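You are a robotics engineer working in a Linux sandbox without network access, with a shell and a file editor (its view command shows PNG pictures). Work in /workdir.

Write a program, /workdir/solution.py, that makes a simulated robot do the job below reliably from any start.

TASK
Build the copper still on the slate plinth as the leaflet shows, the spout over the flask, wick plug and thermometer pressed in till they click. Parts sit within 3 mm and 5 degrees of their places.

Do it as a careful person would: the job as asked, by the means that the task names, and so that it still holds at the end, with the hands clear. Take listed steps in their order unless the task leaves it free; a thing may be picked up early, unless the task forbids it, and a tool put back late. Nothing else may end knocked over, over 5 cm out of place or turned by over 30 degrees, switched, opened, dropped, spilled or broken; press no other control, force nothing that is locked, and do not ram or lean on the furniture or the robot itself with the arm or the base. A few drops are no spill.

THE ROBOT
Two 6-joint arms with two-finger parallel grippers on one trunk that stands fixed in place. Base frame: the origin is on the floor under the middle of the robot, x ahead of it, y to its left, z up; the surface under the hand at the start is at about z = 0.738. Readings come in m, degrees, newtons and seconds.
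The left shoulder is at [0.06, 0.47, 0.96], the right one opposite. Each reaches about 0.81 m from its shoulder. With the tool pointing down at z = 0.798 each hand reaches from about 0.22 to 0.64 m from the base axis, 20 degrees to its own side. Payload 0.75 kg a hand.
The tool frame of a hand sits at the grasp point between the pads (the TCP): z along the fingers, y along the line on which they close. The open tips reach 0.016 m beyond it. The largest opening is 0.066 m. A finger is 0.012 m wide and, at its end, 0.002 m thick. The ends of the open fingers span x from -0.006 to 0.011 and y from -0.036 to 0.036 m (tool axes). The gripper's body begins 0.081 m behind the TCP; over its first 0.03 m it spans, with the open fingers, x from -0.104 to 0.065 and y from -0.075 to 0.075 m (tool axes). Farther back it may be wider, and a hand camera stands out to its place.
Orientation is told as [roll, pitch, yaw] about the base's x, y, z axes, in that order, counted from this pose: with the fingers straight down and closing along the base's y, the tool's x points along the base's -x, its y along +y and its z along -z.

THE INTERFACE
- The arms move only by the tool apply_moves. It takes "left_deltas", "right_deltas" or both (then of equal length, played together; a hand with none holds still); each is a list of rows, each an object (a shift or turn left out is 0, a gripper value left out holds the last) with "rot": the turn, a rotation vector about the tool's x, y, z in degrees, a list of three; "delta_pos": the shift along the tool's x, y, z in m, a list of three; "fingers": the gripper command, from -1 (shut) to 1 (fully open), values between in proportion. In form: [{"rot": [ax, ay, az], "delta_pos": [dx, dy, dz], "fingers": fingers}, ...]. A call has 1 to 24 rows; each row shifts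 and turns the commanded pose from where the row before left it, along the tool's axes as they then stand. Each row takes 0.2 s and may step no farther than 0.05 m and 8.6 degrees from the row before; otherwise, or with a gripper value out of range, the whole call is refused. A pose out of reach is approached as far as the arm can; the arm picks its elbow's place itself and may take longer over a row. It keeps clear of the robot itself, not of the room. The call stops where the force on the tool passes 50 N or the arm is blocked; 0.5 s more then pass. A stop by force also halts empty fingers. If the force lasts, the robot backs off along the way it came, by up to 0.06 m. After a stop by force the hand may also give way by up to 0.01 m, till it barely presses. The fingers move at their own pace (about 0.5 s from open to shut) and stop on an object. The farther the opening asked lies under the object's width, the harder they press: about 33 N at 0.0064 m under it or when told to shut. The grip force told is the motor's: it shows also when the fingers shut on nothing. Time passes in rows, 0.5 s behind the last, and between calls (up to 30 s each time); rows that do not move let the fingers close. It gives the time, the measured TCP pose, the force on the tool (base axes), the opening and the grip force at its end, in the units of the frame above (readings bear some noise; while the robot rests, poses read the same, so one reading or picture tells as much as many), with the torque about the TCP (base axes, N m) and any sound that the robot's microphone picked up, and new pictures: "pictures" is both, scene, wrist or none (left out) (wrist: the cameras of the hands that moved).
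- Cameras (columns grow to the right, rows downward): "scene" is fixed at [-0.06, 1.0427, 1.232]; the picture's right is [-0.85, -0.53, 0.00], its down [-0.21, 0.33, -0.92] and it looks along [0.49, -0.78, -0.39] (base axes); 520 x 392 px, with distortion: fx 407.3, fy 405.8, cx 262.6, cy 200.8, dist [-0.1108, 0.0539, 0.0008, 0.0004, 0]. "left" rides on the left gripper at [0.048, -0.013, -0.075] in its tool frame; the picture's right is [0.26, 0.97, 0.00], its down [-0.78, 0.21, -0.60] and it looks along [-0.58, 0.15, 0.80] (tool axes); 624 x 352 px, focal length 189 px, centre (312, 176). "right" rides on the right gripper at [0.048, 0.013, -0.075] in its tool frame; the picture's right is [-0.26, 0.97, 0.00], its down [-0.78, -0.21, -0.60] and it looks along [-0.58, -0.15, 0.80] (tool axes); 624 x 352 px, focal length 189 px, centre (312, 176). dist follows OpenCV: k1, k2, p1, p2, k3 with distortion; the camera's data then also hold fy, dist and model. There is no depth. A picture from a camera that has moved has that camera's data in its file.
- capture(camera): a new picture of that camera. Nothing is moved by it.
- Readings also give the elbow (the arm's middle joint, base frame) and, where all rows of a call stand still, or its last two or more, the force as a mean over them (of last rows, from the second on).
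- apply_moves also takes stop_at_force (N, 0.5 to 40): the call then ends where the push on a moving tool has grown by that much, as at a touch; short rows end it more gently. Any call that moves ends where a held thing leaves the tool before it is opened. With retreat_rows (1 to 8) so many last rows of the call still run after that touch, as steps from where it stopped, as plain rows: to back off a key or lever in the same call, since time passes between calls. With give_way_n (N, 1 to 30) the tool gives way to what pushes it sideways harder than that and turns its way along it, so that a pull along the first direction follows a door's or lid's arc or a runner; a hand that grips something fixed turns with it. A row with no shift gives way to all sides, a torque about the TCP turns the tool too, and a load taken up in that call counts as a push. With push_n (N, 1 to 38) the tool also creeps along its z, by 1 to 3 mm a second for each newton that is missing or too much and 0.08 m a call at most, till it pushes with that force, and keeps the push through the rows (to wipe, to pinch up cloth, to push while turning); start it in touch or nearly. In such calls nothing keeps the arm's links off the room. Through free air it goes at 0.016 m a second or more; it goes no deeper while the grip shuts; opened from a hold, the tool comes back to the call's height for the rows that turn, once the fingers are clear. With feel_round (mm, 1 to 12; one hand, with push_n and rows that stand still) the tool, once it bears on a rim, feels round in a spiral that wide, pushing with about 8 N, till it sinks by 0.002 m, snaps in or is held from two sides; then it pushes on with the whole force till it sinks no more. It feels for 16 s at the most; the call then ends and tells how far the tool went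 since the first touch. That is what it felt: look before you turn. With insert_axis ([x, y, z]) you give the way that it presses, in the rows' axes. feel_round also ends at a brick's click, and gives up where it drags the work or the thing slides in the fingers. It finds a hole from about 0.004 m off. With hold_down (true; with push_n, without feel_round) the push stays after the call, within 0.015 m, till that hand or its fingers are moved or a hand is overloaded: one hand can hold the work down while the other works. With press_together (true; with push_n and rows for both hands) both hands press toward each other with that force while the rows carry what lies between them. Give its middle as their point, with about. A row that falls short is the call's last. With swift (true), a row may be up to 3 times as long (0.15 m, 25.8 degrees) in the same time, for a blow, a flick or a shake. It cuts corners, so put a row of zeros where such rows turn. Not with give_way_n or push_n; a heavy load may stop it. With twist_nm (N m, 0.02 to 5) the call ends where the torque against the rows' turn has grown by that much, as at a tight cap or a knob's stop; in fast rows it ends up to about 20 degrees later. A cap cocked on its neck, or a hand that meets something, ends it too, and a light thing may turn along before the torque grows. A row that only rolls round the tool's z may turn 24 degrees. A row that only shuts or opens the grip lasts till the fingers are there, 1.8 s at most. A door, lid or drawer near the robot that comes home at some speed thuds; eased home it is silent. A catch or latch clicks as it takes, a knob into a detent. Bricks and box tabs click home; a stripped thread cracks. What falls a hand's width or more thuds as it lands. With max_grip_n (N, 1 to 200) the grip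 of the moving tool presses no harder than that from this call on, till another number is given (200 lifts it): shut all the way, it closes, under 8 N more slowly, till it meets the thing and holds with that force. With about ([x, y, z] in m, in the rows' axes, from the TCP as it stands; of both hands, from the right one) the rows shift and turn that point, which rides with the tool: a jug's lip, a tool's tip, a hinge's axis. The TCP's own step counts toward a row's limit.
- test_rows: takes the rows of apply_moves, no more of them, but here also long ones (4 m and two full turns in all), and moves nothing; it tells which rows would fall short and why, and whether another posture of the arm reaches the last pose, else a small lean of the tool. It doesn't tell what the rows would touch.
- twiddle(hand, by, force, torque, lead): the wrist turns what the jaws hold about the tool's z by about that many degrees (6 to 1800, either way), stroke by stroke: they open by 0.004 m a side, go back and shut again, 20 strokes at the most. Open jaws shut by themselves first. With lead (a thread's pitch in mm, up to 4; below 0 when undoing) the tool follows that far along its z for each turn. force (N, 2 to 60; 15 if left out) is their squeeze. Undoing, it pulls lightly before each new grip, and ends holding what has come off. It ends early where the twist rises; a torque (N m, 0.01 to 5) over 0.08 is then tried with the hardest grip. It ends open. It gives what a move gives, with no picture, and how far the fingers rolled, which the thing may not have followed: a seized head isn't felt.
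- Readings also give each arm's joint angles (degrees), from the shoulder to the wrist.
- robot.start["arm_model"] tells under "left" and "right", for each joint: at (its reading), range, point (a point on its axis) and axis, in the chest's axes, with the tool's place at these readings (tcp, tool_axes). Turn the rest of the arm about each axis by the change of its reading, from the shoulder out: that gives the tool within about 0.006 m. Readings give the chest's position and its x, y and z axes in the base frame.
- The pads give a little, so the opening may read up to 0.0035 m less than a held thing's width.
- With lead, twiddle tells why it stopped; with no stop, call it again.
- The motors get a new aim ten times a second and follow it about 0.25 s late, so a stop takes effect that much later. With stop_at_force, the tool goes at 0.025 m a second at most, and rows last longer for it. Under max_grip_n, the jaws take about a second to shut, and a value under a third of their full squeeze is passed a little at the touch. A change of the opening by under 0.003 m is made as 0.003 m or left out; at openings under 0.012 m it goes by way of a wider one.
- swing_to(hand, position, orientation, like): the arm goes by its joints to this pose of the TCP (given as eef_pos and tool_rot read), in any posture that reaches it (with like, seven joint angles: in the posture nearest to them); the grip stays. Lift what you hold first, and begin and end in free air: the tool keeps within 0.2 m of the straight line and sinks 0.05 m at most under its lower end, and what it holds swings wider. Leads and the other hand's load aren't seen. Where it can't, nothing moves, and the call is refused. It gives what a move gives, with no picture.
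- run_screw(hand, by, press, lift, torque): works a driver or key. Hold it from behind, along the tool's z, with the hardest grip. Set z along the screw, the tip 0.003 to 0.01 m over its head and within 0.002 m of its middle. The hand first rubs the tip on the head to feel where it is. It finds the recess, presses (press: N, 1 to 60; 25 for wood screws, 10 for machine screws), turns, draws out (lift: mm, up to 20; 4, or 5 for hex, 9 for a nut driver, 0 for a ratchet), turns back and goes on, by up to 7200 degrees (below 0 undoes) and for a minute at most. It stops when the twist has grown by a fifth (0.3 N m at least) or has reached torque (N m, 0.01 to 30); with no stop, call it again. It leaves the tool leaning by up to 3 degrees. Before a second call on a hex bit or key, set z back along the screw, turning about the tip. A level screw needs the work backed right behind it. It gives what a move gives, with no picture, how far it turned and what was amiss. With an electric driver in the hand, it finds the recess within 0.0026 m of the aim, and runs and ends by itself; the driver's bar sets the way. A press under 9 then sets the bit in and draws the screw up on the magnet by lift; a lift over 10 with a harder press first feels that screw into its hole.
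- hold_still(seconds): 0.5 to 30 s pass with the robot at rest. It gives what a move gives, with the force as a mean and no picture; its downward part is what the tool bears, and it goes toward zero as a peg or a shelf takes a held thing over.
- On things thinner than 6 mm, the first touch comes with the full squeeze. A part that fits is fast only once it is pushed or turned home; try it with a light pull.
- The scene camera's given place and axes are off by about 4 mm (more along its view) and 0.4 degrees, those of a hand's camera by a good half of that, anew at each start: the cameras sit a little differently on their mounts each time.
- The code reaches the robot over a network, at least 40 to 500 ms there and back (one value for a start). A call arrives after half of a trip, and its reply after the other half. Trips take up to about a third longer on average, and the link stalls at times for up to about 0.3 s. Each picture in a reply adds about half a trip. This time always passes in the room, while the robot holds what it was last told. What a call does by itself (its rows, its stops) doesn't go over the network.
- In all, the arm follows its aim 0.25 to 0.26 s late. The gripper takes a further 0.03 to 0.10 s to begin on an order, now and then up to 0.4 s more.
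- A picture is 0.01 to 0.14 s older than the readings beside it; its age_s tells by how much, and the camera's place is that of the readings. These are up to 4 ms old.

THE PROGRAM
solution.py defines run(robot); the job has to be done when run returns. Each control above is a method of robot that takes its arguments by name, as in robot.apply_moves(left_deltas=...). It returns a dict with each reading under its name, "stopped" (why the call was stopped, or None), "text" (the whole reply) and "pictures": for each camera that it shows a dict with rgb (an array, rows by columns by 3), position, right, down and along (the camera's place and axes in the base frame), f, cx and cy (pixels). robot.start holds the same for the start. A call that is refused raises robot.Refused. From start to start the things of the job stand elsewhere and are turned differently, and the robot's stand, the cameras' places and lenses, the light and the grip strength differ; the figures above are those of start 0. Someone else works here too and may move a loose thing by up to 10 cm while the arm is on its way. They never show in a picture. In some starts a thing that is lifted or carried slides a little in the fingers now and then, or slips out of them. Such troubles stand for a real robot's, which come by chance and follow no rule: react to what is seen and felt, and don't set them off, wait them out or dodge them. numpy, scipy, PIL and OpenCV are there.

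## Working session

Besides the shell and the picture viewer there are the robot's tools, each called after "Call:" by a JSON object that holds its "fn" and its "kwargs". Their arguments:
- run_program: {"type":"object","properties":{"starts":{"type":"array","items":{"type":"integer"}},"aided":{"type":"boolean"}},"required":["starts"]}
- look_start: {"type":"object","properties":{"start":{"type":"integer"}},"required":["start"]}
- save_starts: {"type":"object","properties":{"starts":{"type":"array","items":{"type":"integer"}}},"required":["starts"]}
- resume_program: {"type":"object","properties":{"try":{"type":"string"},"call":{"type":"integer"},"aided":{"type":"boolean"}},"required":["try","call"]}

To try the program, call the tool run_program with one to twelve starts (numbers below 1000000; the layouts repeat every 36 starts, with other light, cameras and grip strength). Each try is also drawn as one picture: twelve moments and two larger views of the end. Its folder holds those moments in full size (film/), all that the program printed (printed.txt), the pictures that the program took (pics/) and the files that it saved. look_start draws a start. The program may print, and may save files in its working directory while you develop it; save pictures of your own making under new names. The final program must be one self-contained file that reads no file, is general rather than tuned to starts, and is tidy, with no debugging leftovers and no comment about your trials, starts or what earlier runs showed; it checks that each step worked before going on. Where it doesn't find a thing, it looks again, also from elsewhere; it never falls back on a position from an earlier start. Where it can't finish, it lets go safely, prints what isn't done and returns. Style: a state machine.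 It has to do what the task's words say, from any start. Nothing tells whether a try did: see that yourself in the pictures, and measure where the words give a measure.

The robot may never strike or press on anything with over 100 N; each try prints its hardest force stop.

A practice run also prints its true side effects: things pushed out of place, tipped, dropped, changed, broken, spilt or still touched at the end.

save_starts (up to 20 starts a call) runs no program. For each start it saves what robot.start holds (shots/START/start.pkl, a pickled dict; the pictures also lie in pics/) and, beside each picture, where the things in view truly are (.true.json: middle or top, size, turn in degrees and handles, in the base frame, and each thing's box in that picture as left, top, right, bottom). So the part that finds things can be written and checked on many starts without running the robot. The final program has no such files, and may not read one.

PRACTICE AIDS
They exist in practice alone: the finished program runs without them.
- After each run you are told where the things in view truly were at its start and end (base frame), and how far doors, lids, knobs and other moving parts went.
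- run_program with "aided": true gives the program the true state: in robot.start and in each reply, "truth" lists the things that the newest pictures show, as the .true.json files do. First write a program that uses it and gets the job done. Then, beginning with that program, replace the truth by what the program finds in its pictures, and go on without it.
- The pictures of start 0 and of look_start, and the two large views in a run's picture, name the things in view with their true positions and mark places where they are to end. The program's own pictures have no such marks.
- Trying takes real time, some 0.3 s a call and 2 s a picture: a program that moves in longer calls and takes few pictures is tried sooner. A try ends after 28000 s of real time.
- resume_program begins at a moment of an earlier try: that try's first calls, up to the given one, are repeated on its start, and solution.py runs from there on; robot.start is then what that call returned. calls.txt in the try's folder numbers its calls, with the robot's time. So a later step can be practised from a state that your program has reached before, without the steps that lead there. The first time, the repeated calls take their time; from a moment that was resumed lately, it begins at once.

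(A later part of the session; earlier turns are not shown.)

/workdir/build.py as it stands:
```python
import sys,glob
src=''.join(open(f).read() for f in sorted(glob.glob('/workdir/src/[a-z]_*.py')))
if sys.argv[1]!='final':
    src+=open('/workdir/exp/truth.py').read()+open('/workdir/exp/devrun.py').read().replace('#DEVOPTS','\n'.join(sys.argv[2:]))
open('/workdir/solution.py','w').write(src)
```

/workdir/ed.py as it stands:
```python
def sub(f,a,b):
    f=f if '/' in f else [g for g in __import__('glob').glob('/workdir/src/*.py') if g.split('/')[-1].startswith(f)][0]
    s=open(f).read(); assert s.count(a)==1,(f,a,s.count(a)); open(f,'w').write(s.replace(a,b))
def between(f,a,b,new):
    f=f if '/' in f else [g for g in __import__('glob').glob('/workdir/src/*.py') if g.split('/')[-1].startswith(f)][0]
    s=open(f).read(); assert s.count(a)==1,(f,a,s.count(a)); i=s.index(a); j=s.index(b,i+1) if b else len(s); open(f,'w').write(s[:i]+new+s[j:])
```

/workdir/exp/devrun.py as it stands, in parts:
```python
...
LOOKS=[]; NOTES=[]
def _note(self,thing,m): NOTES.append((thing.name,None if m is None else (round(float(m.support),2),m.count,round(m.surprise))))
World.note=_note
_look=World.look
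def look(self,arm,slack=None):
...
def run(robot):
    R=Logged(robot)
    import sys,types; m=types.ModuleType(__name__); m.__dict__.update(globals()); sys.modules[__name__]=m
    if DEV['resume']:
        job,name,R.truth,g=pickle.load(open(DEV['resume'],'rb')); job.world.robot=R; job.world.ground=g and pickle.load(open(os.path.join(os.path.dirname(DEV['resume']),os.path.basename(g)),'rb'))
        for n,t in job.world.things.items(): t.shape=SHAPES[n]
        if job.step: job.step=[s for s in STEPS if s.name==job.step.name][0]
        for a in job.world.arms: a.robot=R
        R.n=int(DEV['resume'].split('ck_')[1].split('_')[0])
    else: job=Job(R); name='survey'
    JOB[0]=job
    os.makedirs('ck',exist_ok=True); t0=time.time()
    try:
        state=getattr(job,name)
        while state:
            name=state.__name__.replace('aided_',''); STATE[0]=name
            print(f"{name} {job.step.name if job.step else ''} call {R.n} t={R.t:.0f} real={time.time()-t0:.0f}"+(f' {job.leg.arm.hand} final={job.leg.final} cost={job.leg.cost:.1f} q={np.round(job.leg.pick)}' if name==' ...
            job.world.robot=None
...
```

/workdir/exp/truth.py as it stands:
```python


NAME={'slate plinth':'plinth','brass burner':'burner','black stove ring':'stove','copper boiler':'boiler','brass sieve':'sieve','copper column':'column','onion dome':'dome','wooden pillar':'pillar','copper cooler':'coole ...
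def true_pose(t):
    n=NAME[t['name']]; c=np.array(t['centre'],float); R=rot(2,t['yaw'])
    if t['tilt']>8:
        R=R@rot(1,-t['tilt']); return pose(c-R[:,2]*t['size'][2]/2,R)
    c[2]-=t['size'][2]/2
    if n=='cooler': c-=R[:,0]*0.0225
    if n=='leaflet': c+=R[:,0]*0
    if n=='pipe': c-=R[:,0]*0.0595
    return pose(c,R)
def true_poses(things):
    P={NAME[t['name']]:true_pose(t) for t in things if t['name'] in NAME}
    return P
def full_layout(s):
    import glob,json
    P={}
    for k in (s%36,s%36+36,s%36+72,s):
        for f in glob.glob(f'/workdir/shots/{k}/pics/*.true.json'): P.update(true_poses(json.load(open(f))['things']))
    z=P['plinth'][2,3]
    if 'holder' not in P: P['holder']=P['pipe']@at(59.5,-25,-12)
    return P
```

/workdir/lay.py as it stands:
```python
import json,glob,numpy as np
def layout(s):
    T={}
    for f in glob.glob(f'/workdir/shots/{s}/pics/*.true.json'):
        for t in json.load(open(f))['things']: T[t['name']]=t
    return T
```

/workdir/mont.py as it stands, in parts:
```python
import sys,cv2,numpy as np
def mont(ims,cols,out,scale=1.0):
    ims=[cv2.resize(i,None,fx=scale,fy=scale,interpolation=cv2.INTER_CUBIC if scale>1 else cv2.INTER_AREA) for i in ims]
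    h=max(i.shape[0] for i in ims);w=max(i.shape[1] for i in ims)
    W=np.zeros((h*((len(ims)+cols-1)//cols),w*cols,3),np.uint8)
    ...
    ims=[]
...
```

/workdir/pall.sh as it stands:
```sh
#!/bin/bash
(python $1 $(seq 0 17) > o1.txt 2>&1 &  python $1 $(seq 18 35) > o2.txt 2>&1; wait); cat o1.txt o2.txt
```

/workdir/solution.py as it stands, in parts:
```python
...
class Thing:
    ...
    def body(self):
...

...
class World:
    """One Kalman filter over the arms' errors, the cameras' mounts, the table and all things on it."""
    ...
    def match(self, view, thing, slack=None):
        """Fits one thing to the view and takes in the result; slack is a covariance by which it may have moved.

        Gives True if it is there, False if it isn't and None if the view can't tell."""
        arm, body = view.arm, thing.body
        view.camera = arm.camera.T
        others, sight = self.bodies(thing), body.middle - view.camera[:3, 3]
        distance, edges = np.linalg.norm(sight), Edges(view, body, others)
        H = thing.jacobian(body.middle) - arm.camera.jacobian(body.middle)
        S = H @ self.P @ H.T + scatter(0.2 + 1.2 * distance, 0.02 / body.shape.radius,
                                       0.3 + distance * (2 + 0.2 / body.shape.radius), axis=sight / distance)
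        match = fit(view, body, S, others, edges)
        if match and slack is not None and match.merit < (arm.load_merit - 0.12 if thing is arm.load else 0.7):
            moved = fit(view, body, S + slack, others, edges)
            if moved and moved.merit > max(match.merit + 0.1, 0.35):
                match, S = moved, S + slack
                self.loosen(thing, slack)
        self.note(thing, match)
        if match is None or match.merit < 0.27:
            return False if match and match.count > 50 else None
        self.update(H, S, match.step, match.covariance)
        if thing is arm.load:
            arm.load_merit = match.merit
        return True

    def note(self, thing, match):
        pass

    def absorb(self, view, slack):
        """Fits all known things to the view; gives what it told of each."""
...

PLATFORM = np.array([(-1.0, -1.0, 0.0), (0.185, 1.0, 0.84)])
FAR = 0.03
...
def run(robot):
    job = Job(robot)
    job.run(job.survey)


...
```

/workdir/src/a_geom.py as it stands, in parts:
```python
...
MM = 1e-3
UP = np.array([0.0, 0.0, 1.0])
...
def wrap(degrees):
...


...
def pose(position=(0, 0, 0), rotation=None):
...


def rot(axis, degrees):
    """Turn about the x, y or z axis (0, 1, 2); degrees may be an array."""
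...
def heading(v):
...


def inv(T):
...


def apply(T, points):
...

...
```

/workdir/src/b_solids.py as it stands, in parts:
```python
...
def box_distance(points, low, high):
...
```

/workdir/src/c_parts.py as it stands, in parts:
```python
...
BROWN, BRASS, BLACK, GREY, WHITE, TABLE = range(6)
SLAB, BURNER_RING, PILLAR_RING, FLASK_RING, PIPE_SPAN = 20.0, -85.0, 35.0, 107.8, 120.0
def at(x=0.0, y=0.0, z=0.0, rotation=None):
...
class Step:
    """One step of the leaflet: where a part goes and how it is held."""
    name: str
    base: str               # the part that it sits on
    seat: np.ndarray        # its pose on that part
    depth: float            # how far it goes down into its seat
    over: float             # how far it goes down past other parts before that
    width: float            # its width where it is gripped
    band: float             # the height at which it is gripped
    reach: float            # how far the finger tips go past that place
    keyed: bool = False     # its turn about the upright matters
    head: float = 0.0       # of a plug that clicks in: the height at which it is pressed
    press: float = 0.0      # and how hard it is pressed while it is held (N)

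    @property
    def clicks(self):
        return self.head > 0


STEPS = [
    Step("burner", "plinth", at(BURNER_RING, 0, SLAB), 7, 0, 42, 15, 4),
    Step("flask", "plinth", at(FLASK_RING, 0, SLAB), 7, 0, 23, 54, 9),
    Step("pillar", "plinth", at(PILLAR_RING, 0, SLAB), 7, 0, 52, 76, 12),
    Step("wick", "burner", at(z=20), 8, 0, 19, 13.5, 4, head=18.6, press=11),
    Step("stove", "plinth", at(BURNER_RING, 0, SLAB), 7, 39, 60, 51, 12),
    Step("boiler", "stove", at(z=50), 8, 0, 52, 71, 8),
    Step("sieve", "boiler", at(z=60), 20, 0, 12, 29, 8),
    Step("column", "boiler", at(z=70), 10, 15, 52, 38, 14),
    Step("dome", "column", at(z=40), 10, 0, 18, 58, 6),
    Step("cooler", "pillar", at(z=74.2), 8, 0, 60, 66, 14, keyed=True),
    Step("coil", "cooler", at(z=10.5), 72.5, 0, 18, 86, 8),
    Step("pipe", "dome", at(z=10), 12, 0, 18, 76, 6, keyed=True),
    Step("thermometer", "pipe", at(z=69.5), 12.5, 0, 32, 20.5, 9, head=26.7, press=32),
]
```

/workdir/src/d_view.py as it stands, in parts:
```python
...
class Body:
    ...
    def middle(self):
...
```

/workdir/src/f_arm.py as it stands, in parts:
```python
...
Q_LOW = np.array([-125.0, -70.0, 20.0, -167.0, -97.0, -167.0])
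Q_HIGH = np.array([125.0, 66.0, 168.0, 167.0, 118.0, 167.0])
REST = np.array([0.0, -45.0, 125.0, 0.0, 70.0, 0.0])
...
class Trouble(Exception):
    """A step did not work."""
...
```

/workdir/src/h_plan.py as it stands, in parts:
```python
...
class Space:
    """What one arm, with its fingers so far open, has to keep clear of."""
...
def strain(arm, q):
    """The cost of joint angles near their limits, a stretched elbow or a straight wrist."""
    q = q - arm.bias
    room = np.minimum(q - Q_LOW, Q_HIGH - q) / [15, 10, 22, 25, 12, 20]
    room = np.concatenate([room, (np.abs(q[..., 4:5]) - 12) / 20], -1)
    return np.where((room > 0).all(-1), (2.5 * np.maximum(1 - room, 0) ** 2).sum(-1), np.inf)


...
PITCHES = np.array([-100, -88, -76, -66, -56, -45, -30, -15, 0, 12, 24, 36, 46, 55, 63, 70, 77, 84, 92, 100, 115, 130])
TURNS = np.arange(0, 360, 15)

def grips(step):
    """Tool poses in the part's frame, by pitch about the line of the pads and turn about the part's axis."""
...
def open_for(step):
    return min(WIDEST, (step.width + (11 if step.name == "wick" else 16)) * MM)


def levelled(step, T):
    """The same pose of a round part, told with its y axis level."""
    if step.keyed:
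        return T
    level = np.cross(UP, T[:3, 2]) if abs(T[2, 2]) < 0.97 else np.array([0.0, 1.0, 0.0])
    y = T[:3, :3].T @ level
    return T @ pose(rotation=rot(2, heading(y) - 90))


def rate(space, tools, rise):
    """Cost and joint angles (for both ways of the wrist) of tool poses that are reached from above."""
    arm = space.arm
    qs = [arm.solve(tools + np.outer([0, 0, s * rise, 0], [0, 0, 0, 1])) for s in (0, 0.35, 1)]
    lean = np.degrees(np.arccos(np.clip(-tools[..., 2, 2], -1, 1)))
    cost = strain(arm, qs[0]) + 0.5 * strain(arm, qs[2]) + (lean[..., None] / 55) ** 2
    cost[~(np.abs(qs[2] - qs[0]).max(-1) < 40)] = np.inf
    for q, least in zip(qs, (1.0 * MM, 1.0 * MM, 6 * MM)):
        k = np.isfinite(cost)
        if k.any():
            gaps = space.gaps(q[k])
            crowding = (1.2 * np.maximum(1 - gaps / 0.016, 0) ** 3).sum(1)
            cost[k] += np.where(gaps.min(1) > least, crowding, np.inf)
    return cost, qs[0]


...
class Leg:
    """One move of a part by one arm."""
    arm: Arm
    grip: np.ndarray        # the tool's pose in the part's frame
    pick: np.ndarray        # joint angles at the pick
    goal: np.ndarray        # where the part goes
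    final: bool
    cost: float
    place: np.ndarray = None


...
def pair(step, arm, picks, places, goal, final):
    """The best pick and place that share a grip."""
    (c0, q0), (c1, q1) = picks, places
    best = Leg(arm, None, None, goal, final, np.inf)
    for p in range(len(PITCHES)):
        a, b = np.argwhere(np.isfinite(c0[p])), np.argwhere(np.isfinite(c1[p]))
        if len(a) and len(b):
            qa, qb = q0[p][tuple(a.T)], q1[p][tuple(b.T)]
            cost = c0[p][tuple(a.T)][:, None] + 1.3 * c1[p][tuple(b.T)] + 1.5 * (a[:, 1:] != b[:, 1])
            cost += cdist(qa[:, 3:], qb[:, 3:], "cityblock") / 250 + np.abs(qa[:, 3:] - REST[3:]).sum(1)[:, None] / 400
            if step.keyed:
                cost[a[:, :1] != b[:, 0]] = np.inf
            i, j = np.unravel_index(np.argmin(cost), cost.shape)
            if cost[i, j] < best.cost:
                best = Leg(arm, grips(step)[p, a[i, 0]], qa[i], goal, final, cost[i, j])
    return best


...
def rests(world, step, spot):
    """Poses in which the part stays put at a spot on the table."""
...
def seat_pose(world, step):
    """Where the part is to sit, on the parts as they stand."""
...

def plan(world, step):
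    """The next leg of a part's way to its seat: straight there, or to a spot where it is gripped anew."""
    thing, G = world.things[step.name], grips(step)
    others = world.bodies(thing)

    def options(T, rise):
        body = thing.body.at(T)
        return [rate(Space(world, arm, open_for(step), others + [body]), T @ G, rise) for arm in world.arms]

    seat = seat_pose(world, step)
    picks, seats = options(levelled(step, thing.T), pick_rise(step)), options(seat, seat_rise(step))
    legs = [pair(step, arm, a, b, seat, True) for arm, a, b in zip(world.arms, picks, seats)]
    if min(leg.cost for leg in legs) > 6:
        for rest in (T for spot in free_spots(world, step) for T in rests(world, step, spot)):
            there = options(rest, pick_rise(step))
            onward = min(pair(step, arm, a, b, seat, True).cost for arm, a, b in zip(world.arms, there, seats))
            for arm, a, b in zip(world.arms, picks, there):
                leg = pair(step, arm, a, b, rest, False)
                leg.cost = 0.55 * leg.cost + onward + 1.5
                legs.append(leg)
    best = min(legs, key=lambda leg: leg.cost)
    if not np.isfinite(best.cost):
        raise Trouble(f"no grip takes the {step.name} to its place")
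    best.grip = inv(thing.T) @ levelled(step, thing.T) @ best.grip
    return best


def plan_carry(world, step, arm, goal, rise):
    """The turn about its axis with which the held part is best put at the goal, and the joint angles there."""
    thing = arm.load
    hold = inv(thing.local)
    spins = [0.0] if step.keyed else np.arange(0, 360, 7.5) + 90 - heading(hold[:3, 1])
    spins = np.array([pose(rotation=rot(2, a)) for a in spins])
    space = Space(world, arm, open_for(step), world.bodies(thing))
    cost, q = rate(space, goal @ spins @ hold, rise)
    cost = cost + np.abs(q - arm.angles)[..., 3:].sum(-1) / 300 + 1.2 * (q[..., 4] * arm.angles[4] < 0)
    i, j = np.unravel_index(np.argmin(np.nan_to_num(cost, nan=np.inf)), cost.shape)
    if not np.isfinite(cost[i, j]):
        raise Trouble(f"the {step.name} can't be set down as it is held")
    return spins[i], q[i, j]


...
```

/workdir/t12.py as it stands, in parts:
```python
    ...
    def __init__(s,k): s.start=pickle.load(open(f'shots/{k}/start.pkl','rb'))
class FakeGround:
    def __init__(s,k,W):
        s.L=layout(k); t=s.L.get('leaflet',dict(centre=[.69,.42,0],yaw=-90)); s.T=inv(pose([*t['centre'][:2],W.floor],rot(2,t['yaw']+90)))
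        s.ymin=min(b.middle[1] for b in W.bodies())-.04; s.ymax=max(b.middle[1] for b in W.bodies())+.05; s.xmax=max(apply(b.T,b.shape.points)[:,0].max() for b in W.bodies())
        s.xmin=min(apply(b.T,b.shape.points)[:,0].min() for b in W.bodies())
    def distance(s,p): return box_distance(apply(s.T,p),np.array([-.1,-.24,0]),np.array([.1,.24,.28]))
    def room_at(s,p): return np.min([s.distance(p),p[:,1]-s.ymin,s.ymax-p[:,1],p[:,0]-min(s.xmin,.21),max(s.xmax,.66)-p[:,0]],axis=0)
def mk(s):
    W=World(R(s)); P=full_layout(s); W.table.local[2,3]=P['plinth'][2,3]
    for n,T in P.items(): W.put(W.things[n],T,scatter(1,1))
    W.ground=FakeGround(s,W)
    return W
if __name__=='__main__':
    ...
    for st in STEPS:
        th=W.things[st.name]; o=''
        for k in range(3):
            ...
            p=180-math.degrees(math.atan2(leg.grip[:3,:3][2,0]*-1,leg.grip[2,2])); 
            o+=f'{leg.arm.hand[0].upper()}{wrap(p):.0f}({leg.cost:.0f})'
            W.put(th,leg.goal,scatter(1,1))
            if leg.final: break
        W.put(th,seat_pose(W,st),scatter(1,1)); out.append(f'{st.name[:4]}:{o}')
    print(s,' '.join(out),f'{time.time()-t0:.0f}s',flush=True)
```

```bash
cd /workdir && cp -r src old/src_ctx8a && cat > /tmp/e.py <<'EOF'
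from ed import *
sub('j_','job.run(job.survey)','job.run(job.begin)')
sub('/workdir/exp/devrun.py',"name='survey'","name='begin'")
sub('h_','(0.185, 1.0, 0.84)','(0.175, 1.0, 0.84)')
sub('g_','''        self.note(thing, match)
''','')
sub('g_','''    def note(self, thing, match):
        pass

''','')
sub('/workdir/exp/devrun.py','''def _note(self,thing,m): NOTES.append((thing.name,None if m is None else (round(float(m.support),2),m.count,round(m.surprise))))
World.note=_note
''','''_fit=fit
def fit(view,body,*a,**k):
    m=_fit(view,body,*a,**k)
    if len(NOTES)<60: NOTES.append((body.name,None if m is None else (round(float(m.support),2),m.count,round(m.surprise))))
    return m
''')
EOF
PYTHONPATH=. python /tmp/e.py && python build.py final && python -c "import solution" && wc solution.py
```

```text
  2255  13747 109815 solution.py
```

Call:
{"fn": "run_program", "kwargs": {"starts": [45,48,49]}}

```text
start 45: the program ran to its end; ended at 1386 s after 932 calls; force stops 0; side effects: none; picture: runs/020_start45/film.png
truly, at the start (base frame, m): slate plinth middle [0.593, -0.145, 0.754], turned -47.0 degrees; brass burner middle [0.405, 0.312, 0.755], turned -95.0 degrees; black stove ring middle [0.552, 0.12, 0.77], turned -118.0 degrees; copper boiler middle [0.557, 0.266, 0.781], turned 14.0 degrees; brass sieve middle [0.387, -0.078, 0.758], turned 178.0 degrees; copper column middle [0.413, 0.137, 0.766], turned -119.0 degrees; onion dome middle [0.338, 0.038, 0.773], turned 25.0 degrees; wooden pillar middle [0.358, -0.375, 0.782], turned 145.0 degrees; copper cooler middle [0.336, -0.465, 0.782], turned -4.0 degrees; cooling coil middle [0.311, -0.214, 0.788], turned -50.0 degrees; receiving flask middle [0.377, -0.301, 0.772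], turned -94.0 degrees; swan neck pipe middle [0.538, -0.406, 0.793], turned -96.0 degrees; wick plug middle [0.6, -0.362, 0.75], turned 154.0 degrees; round thermometer middle [0.582, -0.426, 0.754], turned -163.0 degrees; pipe holder middle [0.513, -0.404, 0.774], turned -96.0 degrees
truly, at the end (base frame, m): slate plinth middle [0.596, -0.146, 0.754], turned -47.0 degrees; brass burner middle [0.538, -0.085, 0.775], turned -155.0 degrees; black stove ring middle [0.538, -0.085, 0.79], turned -162.0 degrees; copper boiler middle [0.539, -0.085, 0.851], turned -80.0 degrees; copper column middle [0.54, -0.085, 0.906], turned -167.0 degrees; onion dome middle [0.338, 0.038, 0.773], turned 25.0 degrees; wooden pillar middle [0.621, -0.172, 0.802], turned -150.0 degrees; copper cooler middle [0.336, -0.465, 0.782], turned -4.0 degrees; cooling coil middle [0.311, -0.214, 0.788], turned -50.0 degrees; receiving flask middle [0.671, -0.224, 0.792], turned 175.0 degrees; swan neck pipe middle [0.538, -0.406, 0.793], turned -96.0 degrees; wick plug middle [0.538, -0.086, 0.795], turned 148.0 degrees; round thermometer middle [0.582, -0.426, 0.754], turned -163.0 degrees; black thumb nut middle [0.425, 0.511, 0.758], turned -96.0 degrees; black hand wheel middle [0.418, 0.433, 0.757], turned -96.0 degrees; knurled spindle middle [0.502, 0.418, 0.791], turned -96.0 degrees
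trouble: the burner is not where it was
trouble: the left arm has no straight way
Not in place: sieve, column, dome, cooler, coil, pipe, thermometer

start 48: the program ran to its end; ended at 1816 s after 1193 calls; force stops 0; side effects: none; picture: runs/020_start48/film.png
truly, at the start (base frame, m): slate plinth middle [0.426, -0.014, 0.757], turned -94.0 degrees; brass burner middle [0.293, 0.211, 0.757], turned 116.0 degrees; black stove ring middle [0.447, 0.237, 0.772], turned -105.0 degrees; copper boiler middle [0.506, 0.358, 0.783], turned -59.0 degrees; brass sieve middle [0.611, -0.042, 0.761], turned 169.0 degrees; copper column middle [0.566, 0.178, 0.768], turned -150.0 degrees; onion dome middle [0.284, 0.053, 0.775], turned 48.0 degrees; wooden pillar middle [0.272, -0.179, 0.784], turned 162.0 degrees; copper cooler middle [0.39, -0.425, 0.785], turned -13.0 degrees; cooling coil middle [0.589, -0.134, 0.79], turned -170.0 degrees; receiving flask middle [0.285, -0.062, 0.774], turned -77.0 degrees; swan neck pipe middle [0.583, -0.332, 0.796], turned -85.0 degrees; wick plug middle [0.312, -0.31, 0.753], turned 95.0 degrees; round thermometer middle [0.391, -0.333, 0.757], turned 132.0 degrees
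truly, at the end (base frame, m): slate plinth middle [0.426, -0.014, 0.757], turned -94.0 degrees; brass burner middle [0.432, 0.07, 0.777], turned 118.0 degrees; black stove ring middle [0.432, 0.07, 0.792], turned -124.0 degrees; copper boiler middle [0.432, 0.07, 0.853], turned -93.0 degrees; copper column middle [0.433, 0.07, 0.908], turned -169.0 degrees; onion dome middle [0.433, 0.069, 0.955], turned 66.0 degrees; wooden pillar middle [0.423, -0.05, 0.804], turned 157.0 degrees; copper cooler middle [0.421, -0.073, 0.879], turned -96.0 degrees; cooling coil middle [0.424, -0.05, 0.895], turned -153.0 degrees; receiving flask middle [0.417, -0.122, 0.794], turned -97.0 degrees; swan neck pipe middle [0.428, 0.01, 0.974], turned -94.0 degrees; round thermometer middle [0.436, 0.067, 1.029], turned 68.0 degrees; knurled spindle middle [0.39, 0.519, 0.794], turned -87.0 degrees; black hand wheel middle [0.305, 0.521, 0.759], turned -87.0 degrees; brass spacer middle [0.386, 0.594, 0.774], turned -87.0 degrees; peg board middle [0.341, 0.591, 0.769], turned -87.0 degrees
trouble: the thermometer is not where it was
Not in place: thermometer

start 49: the program ran to its end; ended at 1013 s after 868 calls; force stops 0; side effects: none; picture: runs/020_start49/film.png
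truly, at the start (base frame, m): slate plinth middle [0.465, -0.098, 0.755], turned -114.0 degrees; brass burner middle [0.395, 0.126, 0.756], turned -158.0 degrees; black stove ring middle [0.369, 0.263, 0.771], turned -127.0 degrees; copper boiler middle [0.513, 0.323, 0.782], turned 45.0 degrees; brass sieve middle [0.301, 0.157, 0.759], turned 106.0 degrees; copper column middle [0.398, 0.353, 0.767], turned 87.0 degrees; onion dome middle [0.499, 0.173, 0.774], turned -136.0 degrees; wooden pillar middle [0.398, -0.357, 0.783], turned -58.0 degrees; copper cooler middle [0.326, -0.493, 0.783], turned -23.0 degrees; cooling coil middle [0.288, -0.378, 0.789], turned -31.0 degrees; receiving flask middle [0.28, -0.179, 0.773], turned 156.0 degrees; swan neck pipe middle [0.563, -0.399, 0.795], turned -77.0 degrees; wick plug middle [0.637, -0.309, 0.751], turned -39.0 degrees; round thermometer middle [0.655, -0.257, 0.755], turned 71.0 degrees; knurled spindle middle [0.408, 0.459, 0.792], turned -88.0 degrees; black hand wheel middle [0.323, 0.464, 0.758], turned -88.0 degrees
truly, at the end (base frame, m): slate plinth middle [0.466, -0.098, 0.755], turned -115.0 degrees; brass burner middle [0.502, -0.022, 0.776], turned -106.0 degrees; black stove ring middle [0.502, -0.021, 0.791], turned 118.0 degrees; copper boiler middle [0.502, -0.022, 0.852], turned -49.0 degrees; copper column middle [0.502, -0.022, 0.907], turned -58.0 degrees; onion dome middle [0.502, -0.021, 0.954], turned 162.0 degrees; wooden pillar middle [0.451, -0.13, 0.803], turned -38.0 degrees; copper cooler middle [0.442, -0.151, 0.877], turned -114.0 degrees; cooling coil middle [0.452, -0.129, 0.894], turned -10.0 degrees; receiving flask middle [0.421, -0.196, 0.793], turned 139.0 degrees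; swan neck pipe middle [0.477, -0.075, 0.972], turned -115.0 degrees; round thermometer middle [0.501, -0.021, 1.015], turned 77.0 degrees; knurled spindle middle [0.408, 0.459, 0.792], turned -88.0 degrees; black hand wheel middle [0.323, 0.464, 0.758], turned -88.0 degrees; black thumb nut middle [0.321, 0.542, 0.759], turned -88.0 degrees; brass spacer middle [0.406, 0.534, 0.772], turned -88.0 degrees
trouble: the wick has not stayed where it was put
The still is built.
```

```bash
cd /workdir && cat dev.py ck.py exp/truth.py | head -90
```

```text
# loads the program's pieces for offline work
import os; os.environ.setdefault('OMP_NUM_THREADS','1'); os.environ.setdefault('OPENBLAS_NUM_THREADS','1')
import pickle,json,glob,time,sys
for f in sorted(glob.glob('/workdir/src/[a-z]_*.py')): exec(compile(open(f).read(),f,'exec'))
exec(open('/workdir/exp/truth.py').read())
from mont import mont
from lay import layout
np.set_printoptions(precision=2,suppress=True,linewidth=170)
from ov import *
import types
class U(pickle.Unpickler):
    def find_class(s,m,n): return globals()[n] if n in('Job','World','Arm','Thing','Step','Leg','Ground','Body','Shape','Lathe','Block') else super().find_class(m,n)
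def ck(run,n,name='*'):
    f=sorted(glob.glob(f'/workdir/runs/{run}/ck/ck_{n}_{name}.pkl'))[0]; J,name,truth,g=U(open(f,'rb')).load()
    for k,t in J.world.things.items(): t.shape=SHAPES[k]
    J.world.ground=g and U(open(os.path.join(os.path.dirname(f),os.path.basename(g)),'rb')).load(); J.truth=truth
    if J.step: J.step=ST[J.step.name]
    return J
ST={s.name:s for s in STEPS}
def gmap(W):
    G=W.ground; im=np.dstack([G.room*0,np.minimum(G.room*4000,120),G.height*850]).astype(np.uint8)
    for b in W.bodies():
        c=np.round((apply(b.T,b.shape.points)-G.origin)/CELL).astype(int); im[c[:,0],c[:,1]]=255,200,200
    return im[::-1,::-1].copy()
if __name__=='__main__':
    mont([label(gmap(ck(*a.split(':')).world),a) for a in sys.argv[1:]],3,'v/o.png',1.4)


NAME={'slate plinth':'plinth','brass burner':'burner','black stove ring':'stove','copper boiler':'boiler','brass sieve':'sieve','copper column':'column','onion dome':'dome','wooden pillar':'pillar','copper cooler':'cooler','cooling coil':'coil','receiving flask':'flask','swan neck pipe':'pipe','wick plug':'wick','round thermometer':'thermometer','pipe holder':'holder'}
def true_pose(t):
    n=NAME[t['name']]; c=np.array(t['centre'],float); R=rot(2,t['yaw'])
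    if t['tilt']>8:
        R=R@rot(1,-t['tilt']); return pose(c-R[:,2]*t['size'][2]/2,R)
    c[2]-=t['size'][2]/2
    if n=='cooler': c-=R[:,0]*0.0225
    if n=='leaflet': c+=R[:,0]*0
    if n=='pipe': c-=R[:,0]*0.0595
    return pose(c,R)
def true_poses(things):
    P={NAME[t['name']]:true_pose(t) for t in things if t['name'] in NAME}
    return P
def full_layout(s):
    import glob,json
    P={}
    for k in (s%36,s%36+36,s%36+72,s):
        for f in glob.glob(f'/workdir/shots/{k}/pics/*.true.json'): P.update(true_poses(json.load(open(f))['things']))
    z=P['plinth'][2,3]
    if 'holder' not in P: P['holder']=P['pipe']@at(59.5,-25,-12)
    return P
```

View /workdir/runs/020_start48/film.png

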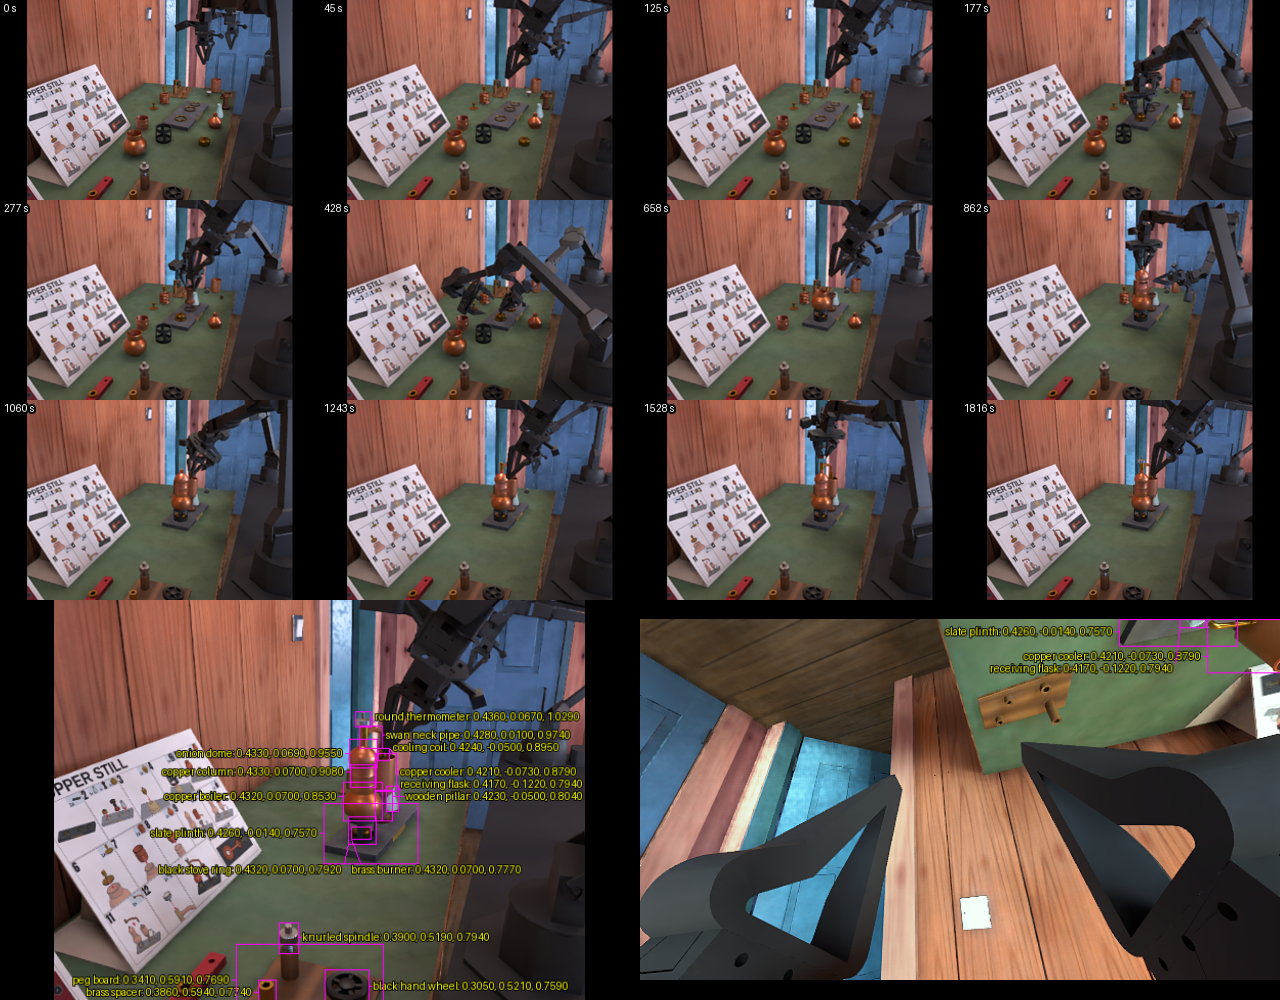

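```bash
cd /workdir && cat > /tmp/e.py <<'EOF'
from ed import *
sub('f_','Q_HIGH = np.array([125.0, 66.0,','Q_HIGH = np.array([125.0, 68.5,')
sub('h_','(np.abs(q[..., 4:5]) - 12) / 20]','(np.abs(q[..., 4:5]) - 7) / 25]')
sub('h_','/ [15, 10, 22, 25, 12, 20]','/ [15, 12, 22, 25, 12, 20]')
sub('h_','TURNS = np.arange(0, 360, 15)','TURNS = np.r_[0:360:15, 7, 22, 158, 173, 187, 202, 338, 353]')
sub('c_','''    keyed: bool = False     # its turn''','''    brim: float             # the highest place at which it can be gripped
    keyed: bool = False     # its turn''')
sub('c_','''    press: float = 0.0      # and how hard it is pressed while it is held (N)
''','''    press: float = 0.0      # and how hard it is pressed while it is held (N)
    play: float = 16.0      # by how much the open fingers are wider than it
''')
sub('c_','''        return self.head > 0
''','''        return self.head > 0

    def sparing(self):
        """The same step with a grip that needs less room."""
        return replace(self, band=self.brim, reach=3, play=8)
''')
between('c_','STEPS = [',None,'''STEPS = [
    Step("burner", "plinth", at(BURNER_RING, 0, SLAB), 7, 0, 42, 15, 4, 15.5),
    Step("flask", "plinth", at(FLASK_RING, 0, SLAB), 7, 0, 23, 54, 9, 57),
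    Step("pillar", "plinth", at(PILLAR_RING, 0, SLAB), 7, 0, 52, 76, 12, 78),
    Step("wick", "burner", at(z=20), 8, 0, 19, 13.5, 4, 13.5, head=18.6, press=11, play=11),
    Step("stove", "plinth", at(BURNER_RING, 0, SLAB), 7, 39, 60, 51, 12, 54),
    Step("boiler", "stove", at(z=50), 8, 0, 52, 71, 8, 76),
    Step("sieve", "boiler", at(z=60), 20, 0, 12, 29, 8, 31),
    Step("column", "boiler", at(z=70), 10, 15, 52, 38, 14, 46),
    Step("dome", "column", at(z=40), 10, 0, 18, 58, 6, 60),
    Step("cooler", "pillar", at(z=74.2), 8, 0, 60, 66, 14, 75, keyed=True),
    Step("coil", "cooler", at(z=10.5), 72.5, 0, 18, 86, 8, 90),
    Step("pipe", "dome", at(z=10), 12, 0, 18, 76, 6, 78, keyed=True),
    Step("thermometer", "pipe", at(z=69.5), 12.5, 0, 32, 20.5, 9, 21.5, head=26.7, press=32),
]
''')
sub('h_','(step.width + (11 if step.name == "wick" else 16)) * MM','(step.width + step.play) * MM')
between('h_','def levelled(','def rate(','''def levelled(step, T, arm):
    """The same pose of a round part, told with its y axis level and, if it stands, across the arm."""
    if step.keyed:
        return T
    level = np.cross(UP, T[:3, 2] if abs(T[2, 2]) < 0.97 else T[:3, 3] - arm.shoulder)
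    return T @ pose(rotation=rot(2, heading(T[:3, :3].T @ level) - 90))


''')
between('h_','def plan(world','def plan_carry','''def options(world, step, T, rise):
    """For each arm the costs and joint angles of all grips on the part at that pose."""
    thing = world.things[step.name]
    bodies = world.bodies(thing) + [thing.body.at(T)]
    return [rate(Space(world, arm, open_for(step), bodies), levelled(step, T, arm) @ grips(step), rise) for arm in world.arms]


def plan(world, step):
    """The next leg of a part's way to its seat: straight there, or to a spot where it is gripped anew."""
    thing, seat = world.things[step.name], seat_pose(world, step)
    kinds = (step, step.sparing())

    def rated(T, rise):
        return [options(world, kind, T, rise(kind)) for kind in kinds]

    def best(picks, places, goal, final):
        return min((pair(kind, arm, a, b, goal, final) for kind, *both in zip(kinds, picks, places)
                    for arm, a, b in zip(world.arms, *both)), key=lambda leg: leg.cost)

    picks, seats = rated(thing.T, pick_rise), rated(seat, seat_rise)
    legs = [best(picks, seats, seat, True)]
    if legs[0].cost > 6:
        for rest in (T for spot in free_spots(world, step) for T in rests(world, step, spot)):
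            there = rated(rest, pick_rise)
            leg = best(picks, there, rest, False)
            leg.cost = 0.55 * leg.cost + best(there, seats, seat, True).cost + 1.5
            legs.append(leg)
    leg = min(legs, key=lambda leg: leg.cost)
    if not np.isfinite(leg.cost):
        raise Trouble(f"no grip takes the {step.name} to its place")
    leg.grip = inv(thing.T) @ levelled(step, thing.T, leg.arm) @ leg.grip
    return leg


''')
sub('h_','''    """One move of a part by one arm."""
''','''    """One move of a part by one arm."""
    step: Step
''')
sub('h_','Leg(arm, None, None, goal','Leg(step, arm, None, None, goal')
sub('h_','Leg(arm, grips(step)','Leg(step, arm, grips(step)')
sub('h_','''            if step.keyed:
                cost[a''','''            cost += 4.0 * (step.band == step.brim and step.play < 10)
            if step.keyed:
                cost[a''')
between('/workdir/t12.py','class FakeGround','def mk','''class FakeGround:
    def __init__(s,k,W):
        s.L=layout(k); t=s.L.get('leaflet')
        if t is None:
            c=s.L.get('knurled spindle',dict(centre=[.38,.55,0]))['centre']; t=dict(centre=[c[0]+.315,c[1]-.16,0],yaw=-90)
        s.T=inv(pose([*t['centre'][:2],W.floor],rot(2,t['yaw']+90)))
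        s.ymin=min(b.middle[1] for b in W.bodies())-.04; s.ymax=max(b.middle[1] for b in W.bodies())+.05; s.xmax=max(apply(b.T,b.shape.points)[:,0].max() for b in W.bodies())
        s.xmin=min(apply(b.T,b.shape.points)[:,0].min() for b in W.bodies())
    def distance(s,p):
        l=apply(s.T,p); return np.maximum(box_distance(l,np.array([-.085,-.21,0]),np.array([.1,.21,.28])),(l[:,2]-.03-1.8*(l[:,0]+.085))/2.06)
    def room_at(s,p): return np.min([s.distance(p),p[:,1]-s.ymin,s.ymax-p[:,1],p[:,0]-min(s.xmin,.21),max(s.xmax,.66)-p[:,0]],axis=0)
''')
sub('/workdir/t12.py',"o+=f'{leg.arm.hand[0].upper()}{wrap(p):.0f}({leg.cost:.0f})'","o+=f'{leg.arm.hand[0].upper()}{\"s\" if leg.step.play<10 else \"\"}{wrap(p):.0f}({leg.cost:.0f})'; big=max(big,leg.cost+5*(leg.step.play<10))")
sub('/workdir/t12.py',"th=W.things[st.name]; o=''","th=W.things[st.name]; o=''; big=0")
sub('/workdir/t12.py',"; out.append(f'{st.name[:4]}:{o}')","\n        if big>9 or 'FAIL' in o: out.append(f'{st.name[:4]}:{o}')")
EOF
PYTHONPATH=. python /tmp/e.py && time ./pall.sh t12.py
```

```text
0  17s
1  7s
2 burn:FAIL flas:FAIL wick:Rs-100(13)R55(5) stov:FAIL cool:R0(15)R77(12) 45s
3 flas:FAIL 26s
4 wick:R84(9)R46(5) 11s
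5  10s
6 flas:FAIL cool:R0(10)L-56(7) 52s
7  15s
8  6s
9  13s
10 pipe:FAIL 10s
11  6s
12  11s
13  11s
14  11s
15  9s
16 wick:R130(13)L55(7)R24(2) 17s
17 wick:R-56(9) boil:FAIL colu:Ls55(12)R55(4) 18s
18  12s
19 flas:Rs63(18) wick:Rs92(11)R55(5) cool:Rs36(11) 35s
20  7s
21 burn:FAIL wick:FAIL stov:FAIL boil:L0(12)R63(10) siev:L0(11)R63(9) colu:R70(10) dome:L0(10)R77(7) pipe:R77(11) ther:R-45(9)R-76(6) 33s
22 wick:R100(10)L46(5) 11s
23  8s
24 wick:R-100(9)R-45(5) 21s
25  10s
26  6s
27  7s
28 pipe:FAIL 13s
29  12s
30 wick:R-66(10)L46(5) 11s
31 ther:FAIL 16s
32 burn:L12(10)R46(8) wick:R92(14)L46(11) 23s
33  11s
34  8s
35  12s
real	4m56.043s
user	8m24.739s
sys	0m42.520s
```

```bash
cd /workdir && cat > top.py <<'EOF'
from t12 import *
def top(W,title,k=620):
    im=np.full((int(.8*k),int(1.24*k),3),255,np.uint8)
    P=lambda p: np.round(np.c_[(.62-np.atleast_2d(p)[:,1])*k,(.82-np.atleast_2d(p)[:,0])*k]).astype(np.int32)
    for a in W.arms:
        for r in (.585,.7): cv2.circle(im,tuple(P(a.shoulder)[0].tolist()),int(r*k),(200,200,200),1)
    if hasattr(W.ground,'T'): cv2.polylines(im,[P(apply(W.ground.T,[[-.085,-.21,0],[-.085,.21,0],[.1,.21,0],[.1,-.21,0]]))],True,(0,160,0))
    for b in sorted(W.bodies(),key=lambda b:-b.shape.radius):
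        c=P(apply(b.T,b.shape.points)); col={BROWN:(40,90,170),BRASS:(0,190,220),BLACK:(0,0,0),GREY:(150,150,150),WHITE:(255,0,255)}
        for p,q in zip(c,b.shape.colour): cv2.circle(im,tuple(p.tolist()),1,col[q],-1)
    for b in W.bodies():
        if b.name!='holder': cv2.putText(im,b.name[:3] if b.name!='plinth' else 'B',tuple((P(b.middle if b.name!='plinth' else apply(b.T,[-.085,0,0]))[0]+[-8,-10*(b.name!='plinth')]).tolist()),0,.42,(255,0,0),1)
    cv2.putText(im,str(title),(5,20),0,.7,(0,0,255),2); return im[:int(.66*k)]
if __name__=='__main__': mont([top(mk(int(s)),s) for s in sys.argv[1:]],2,'v/o.png',1)
EOF
python top.py 2 3 6 21 10 28 17 31
```

```text
(no output)
```

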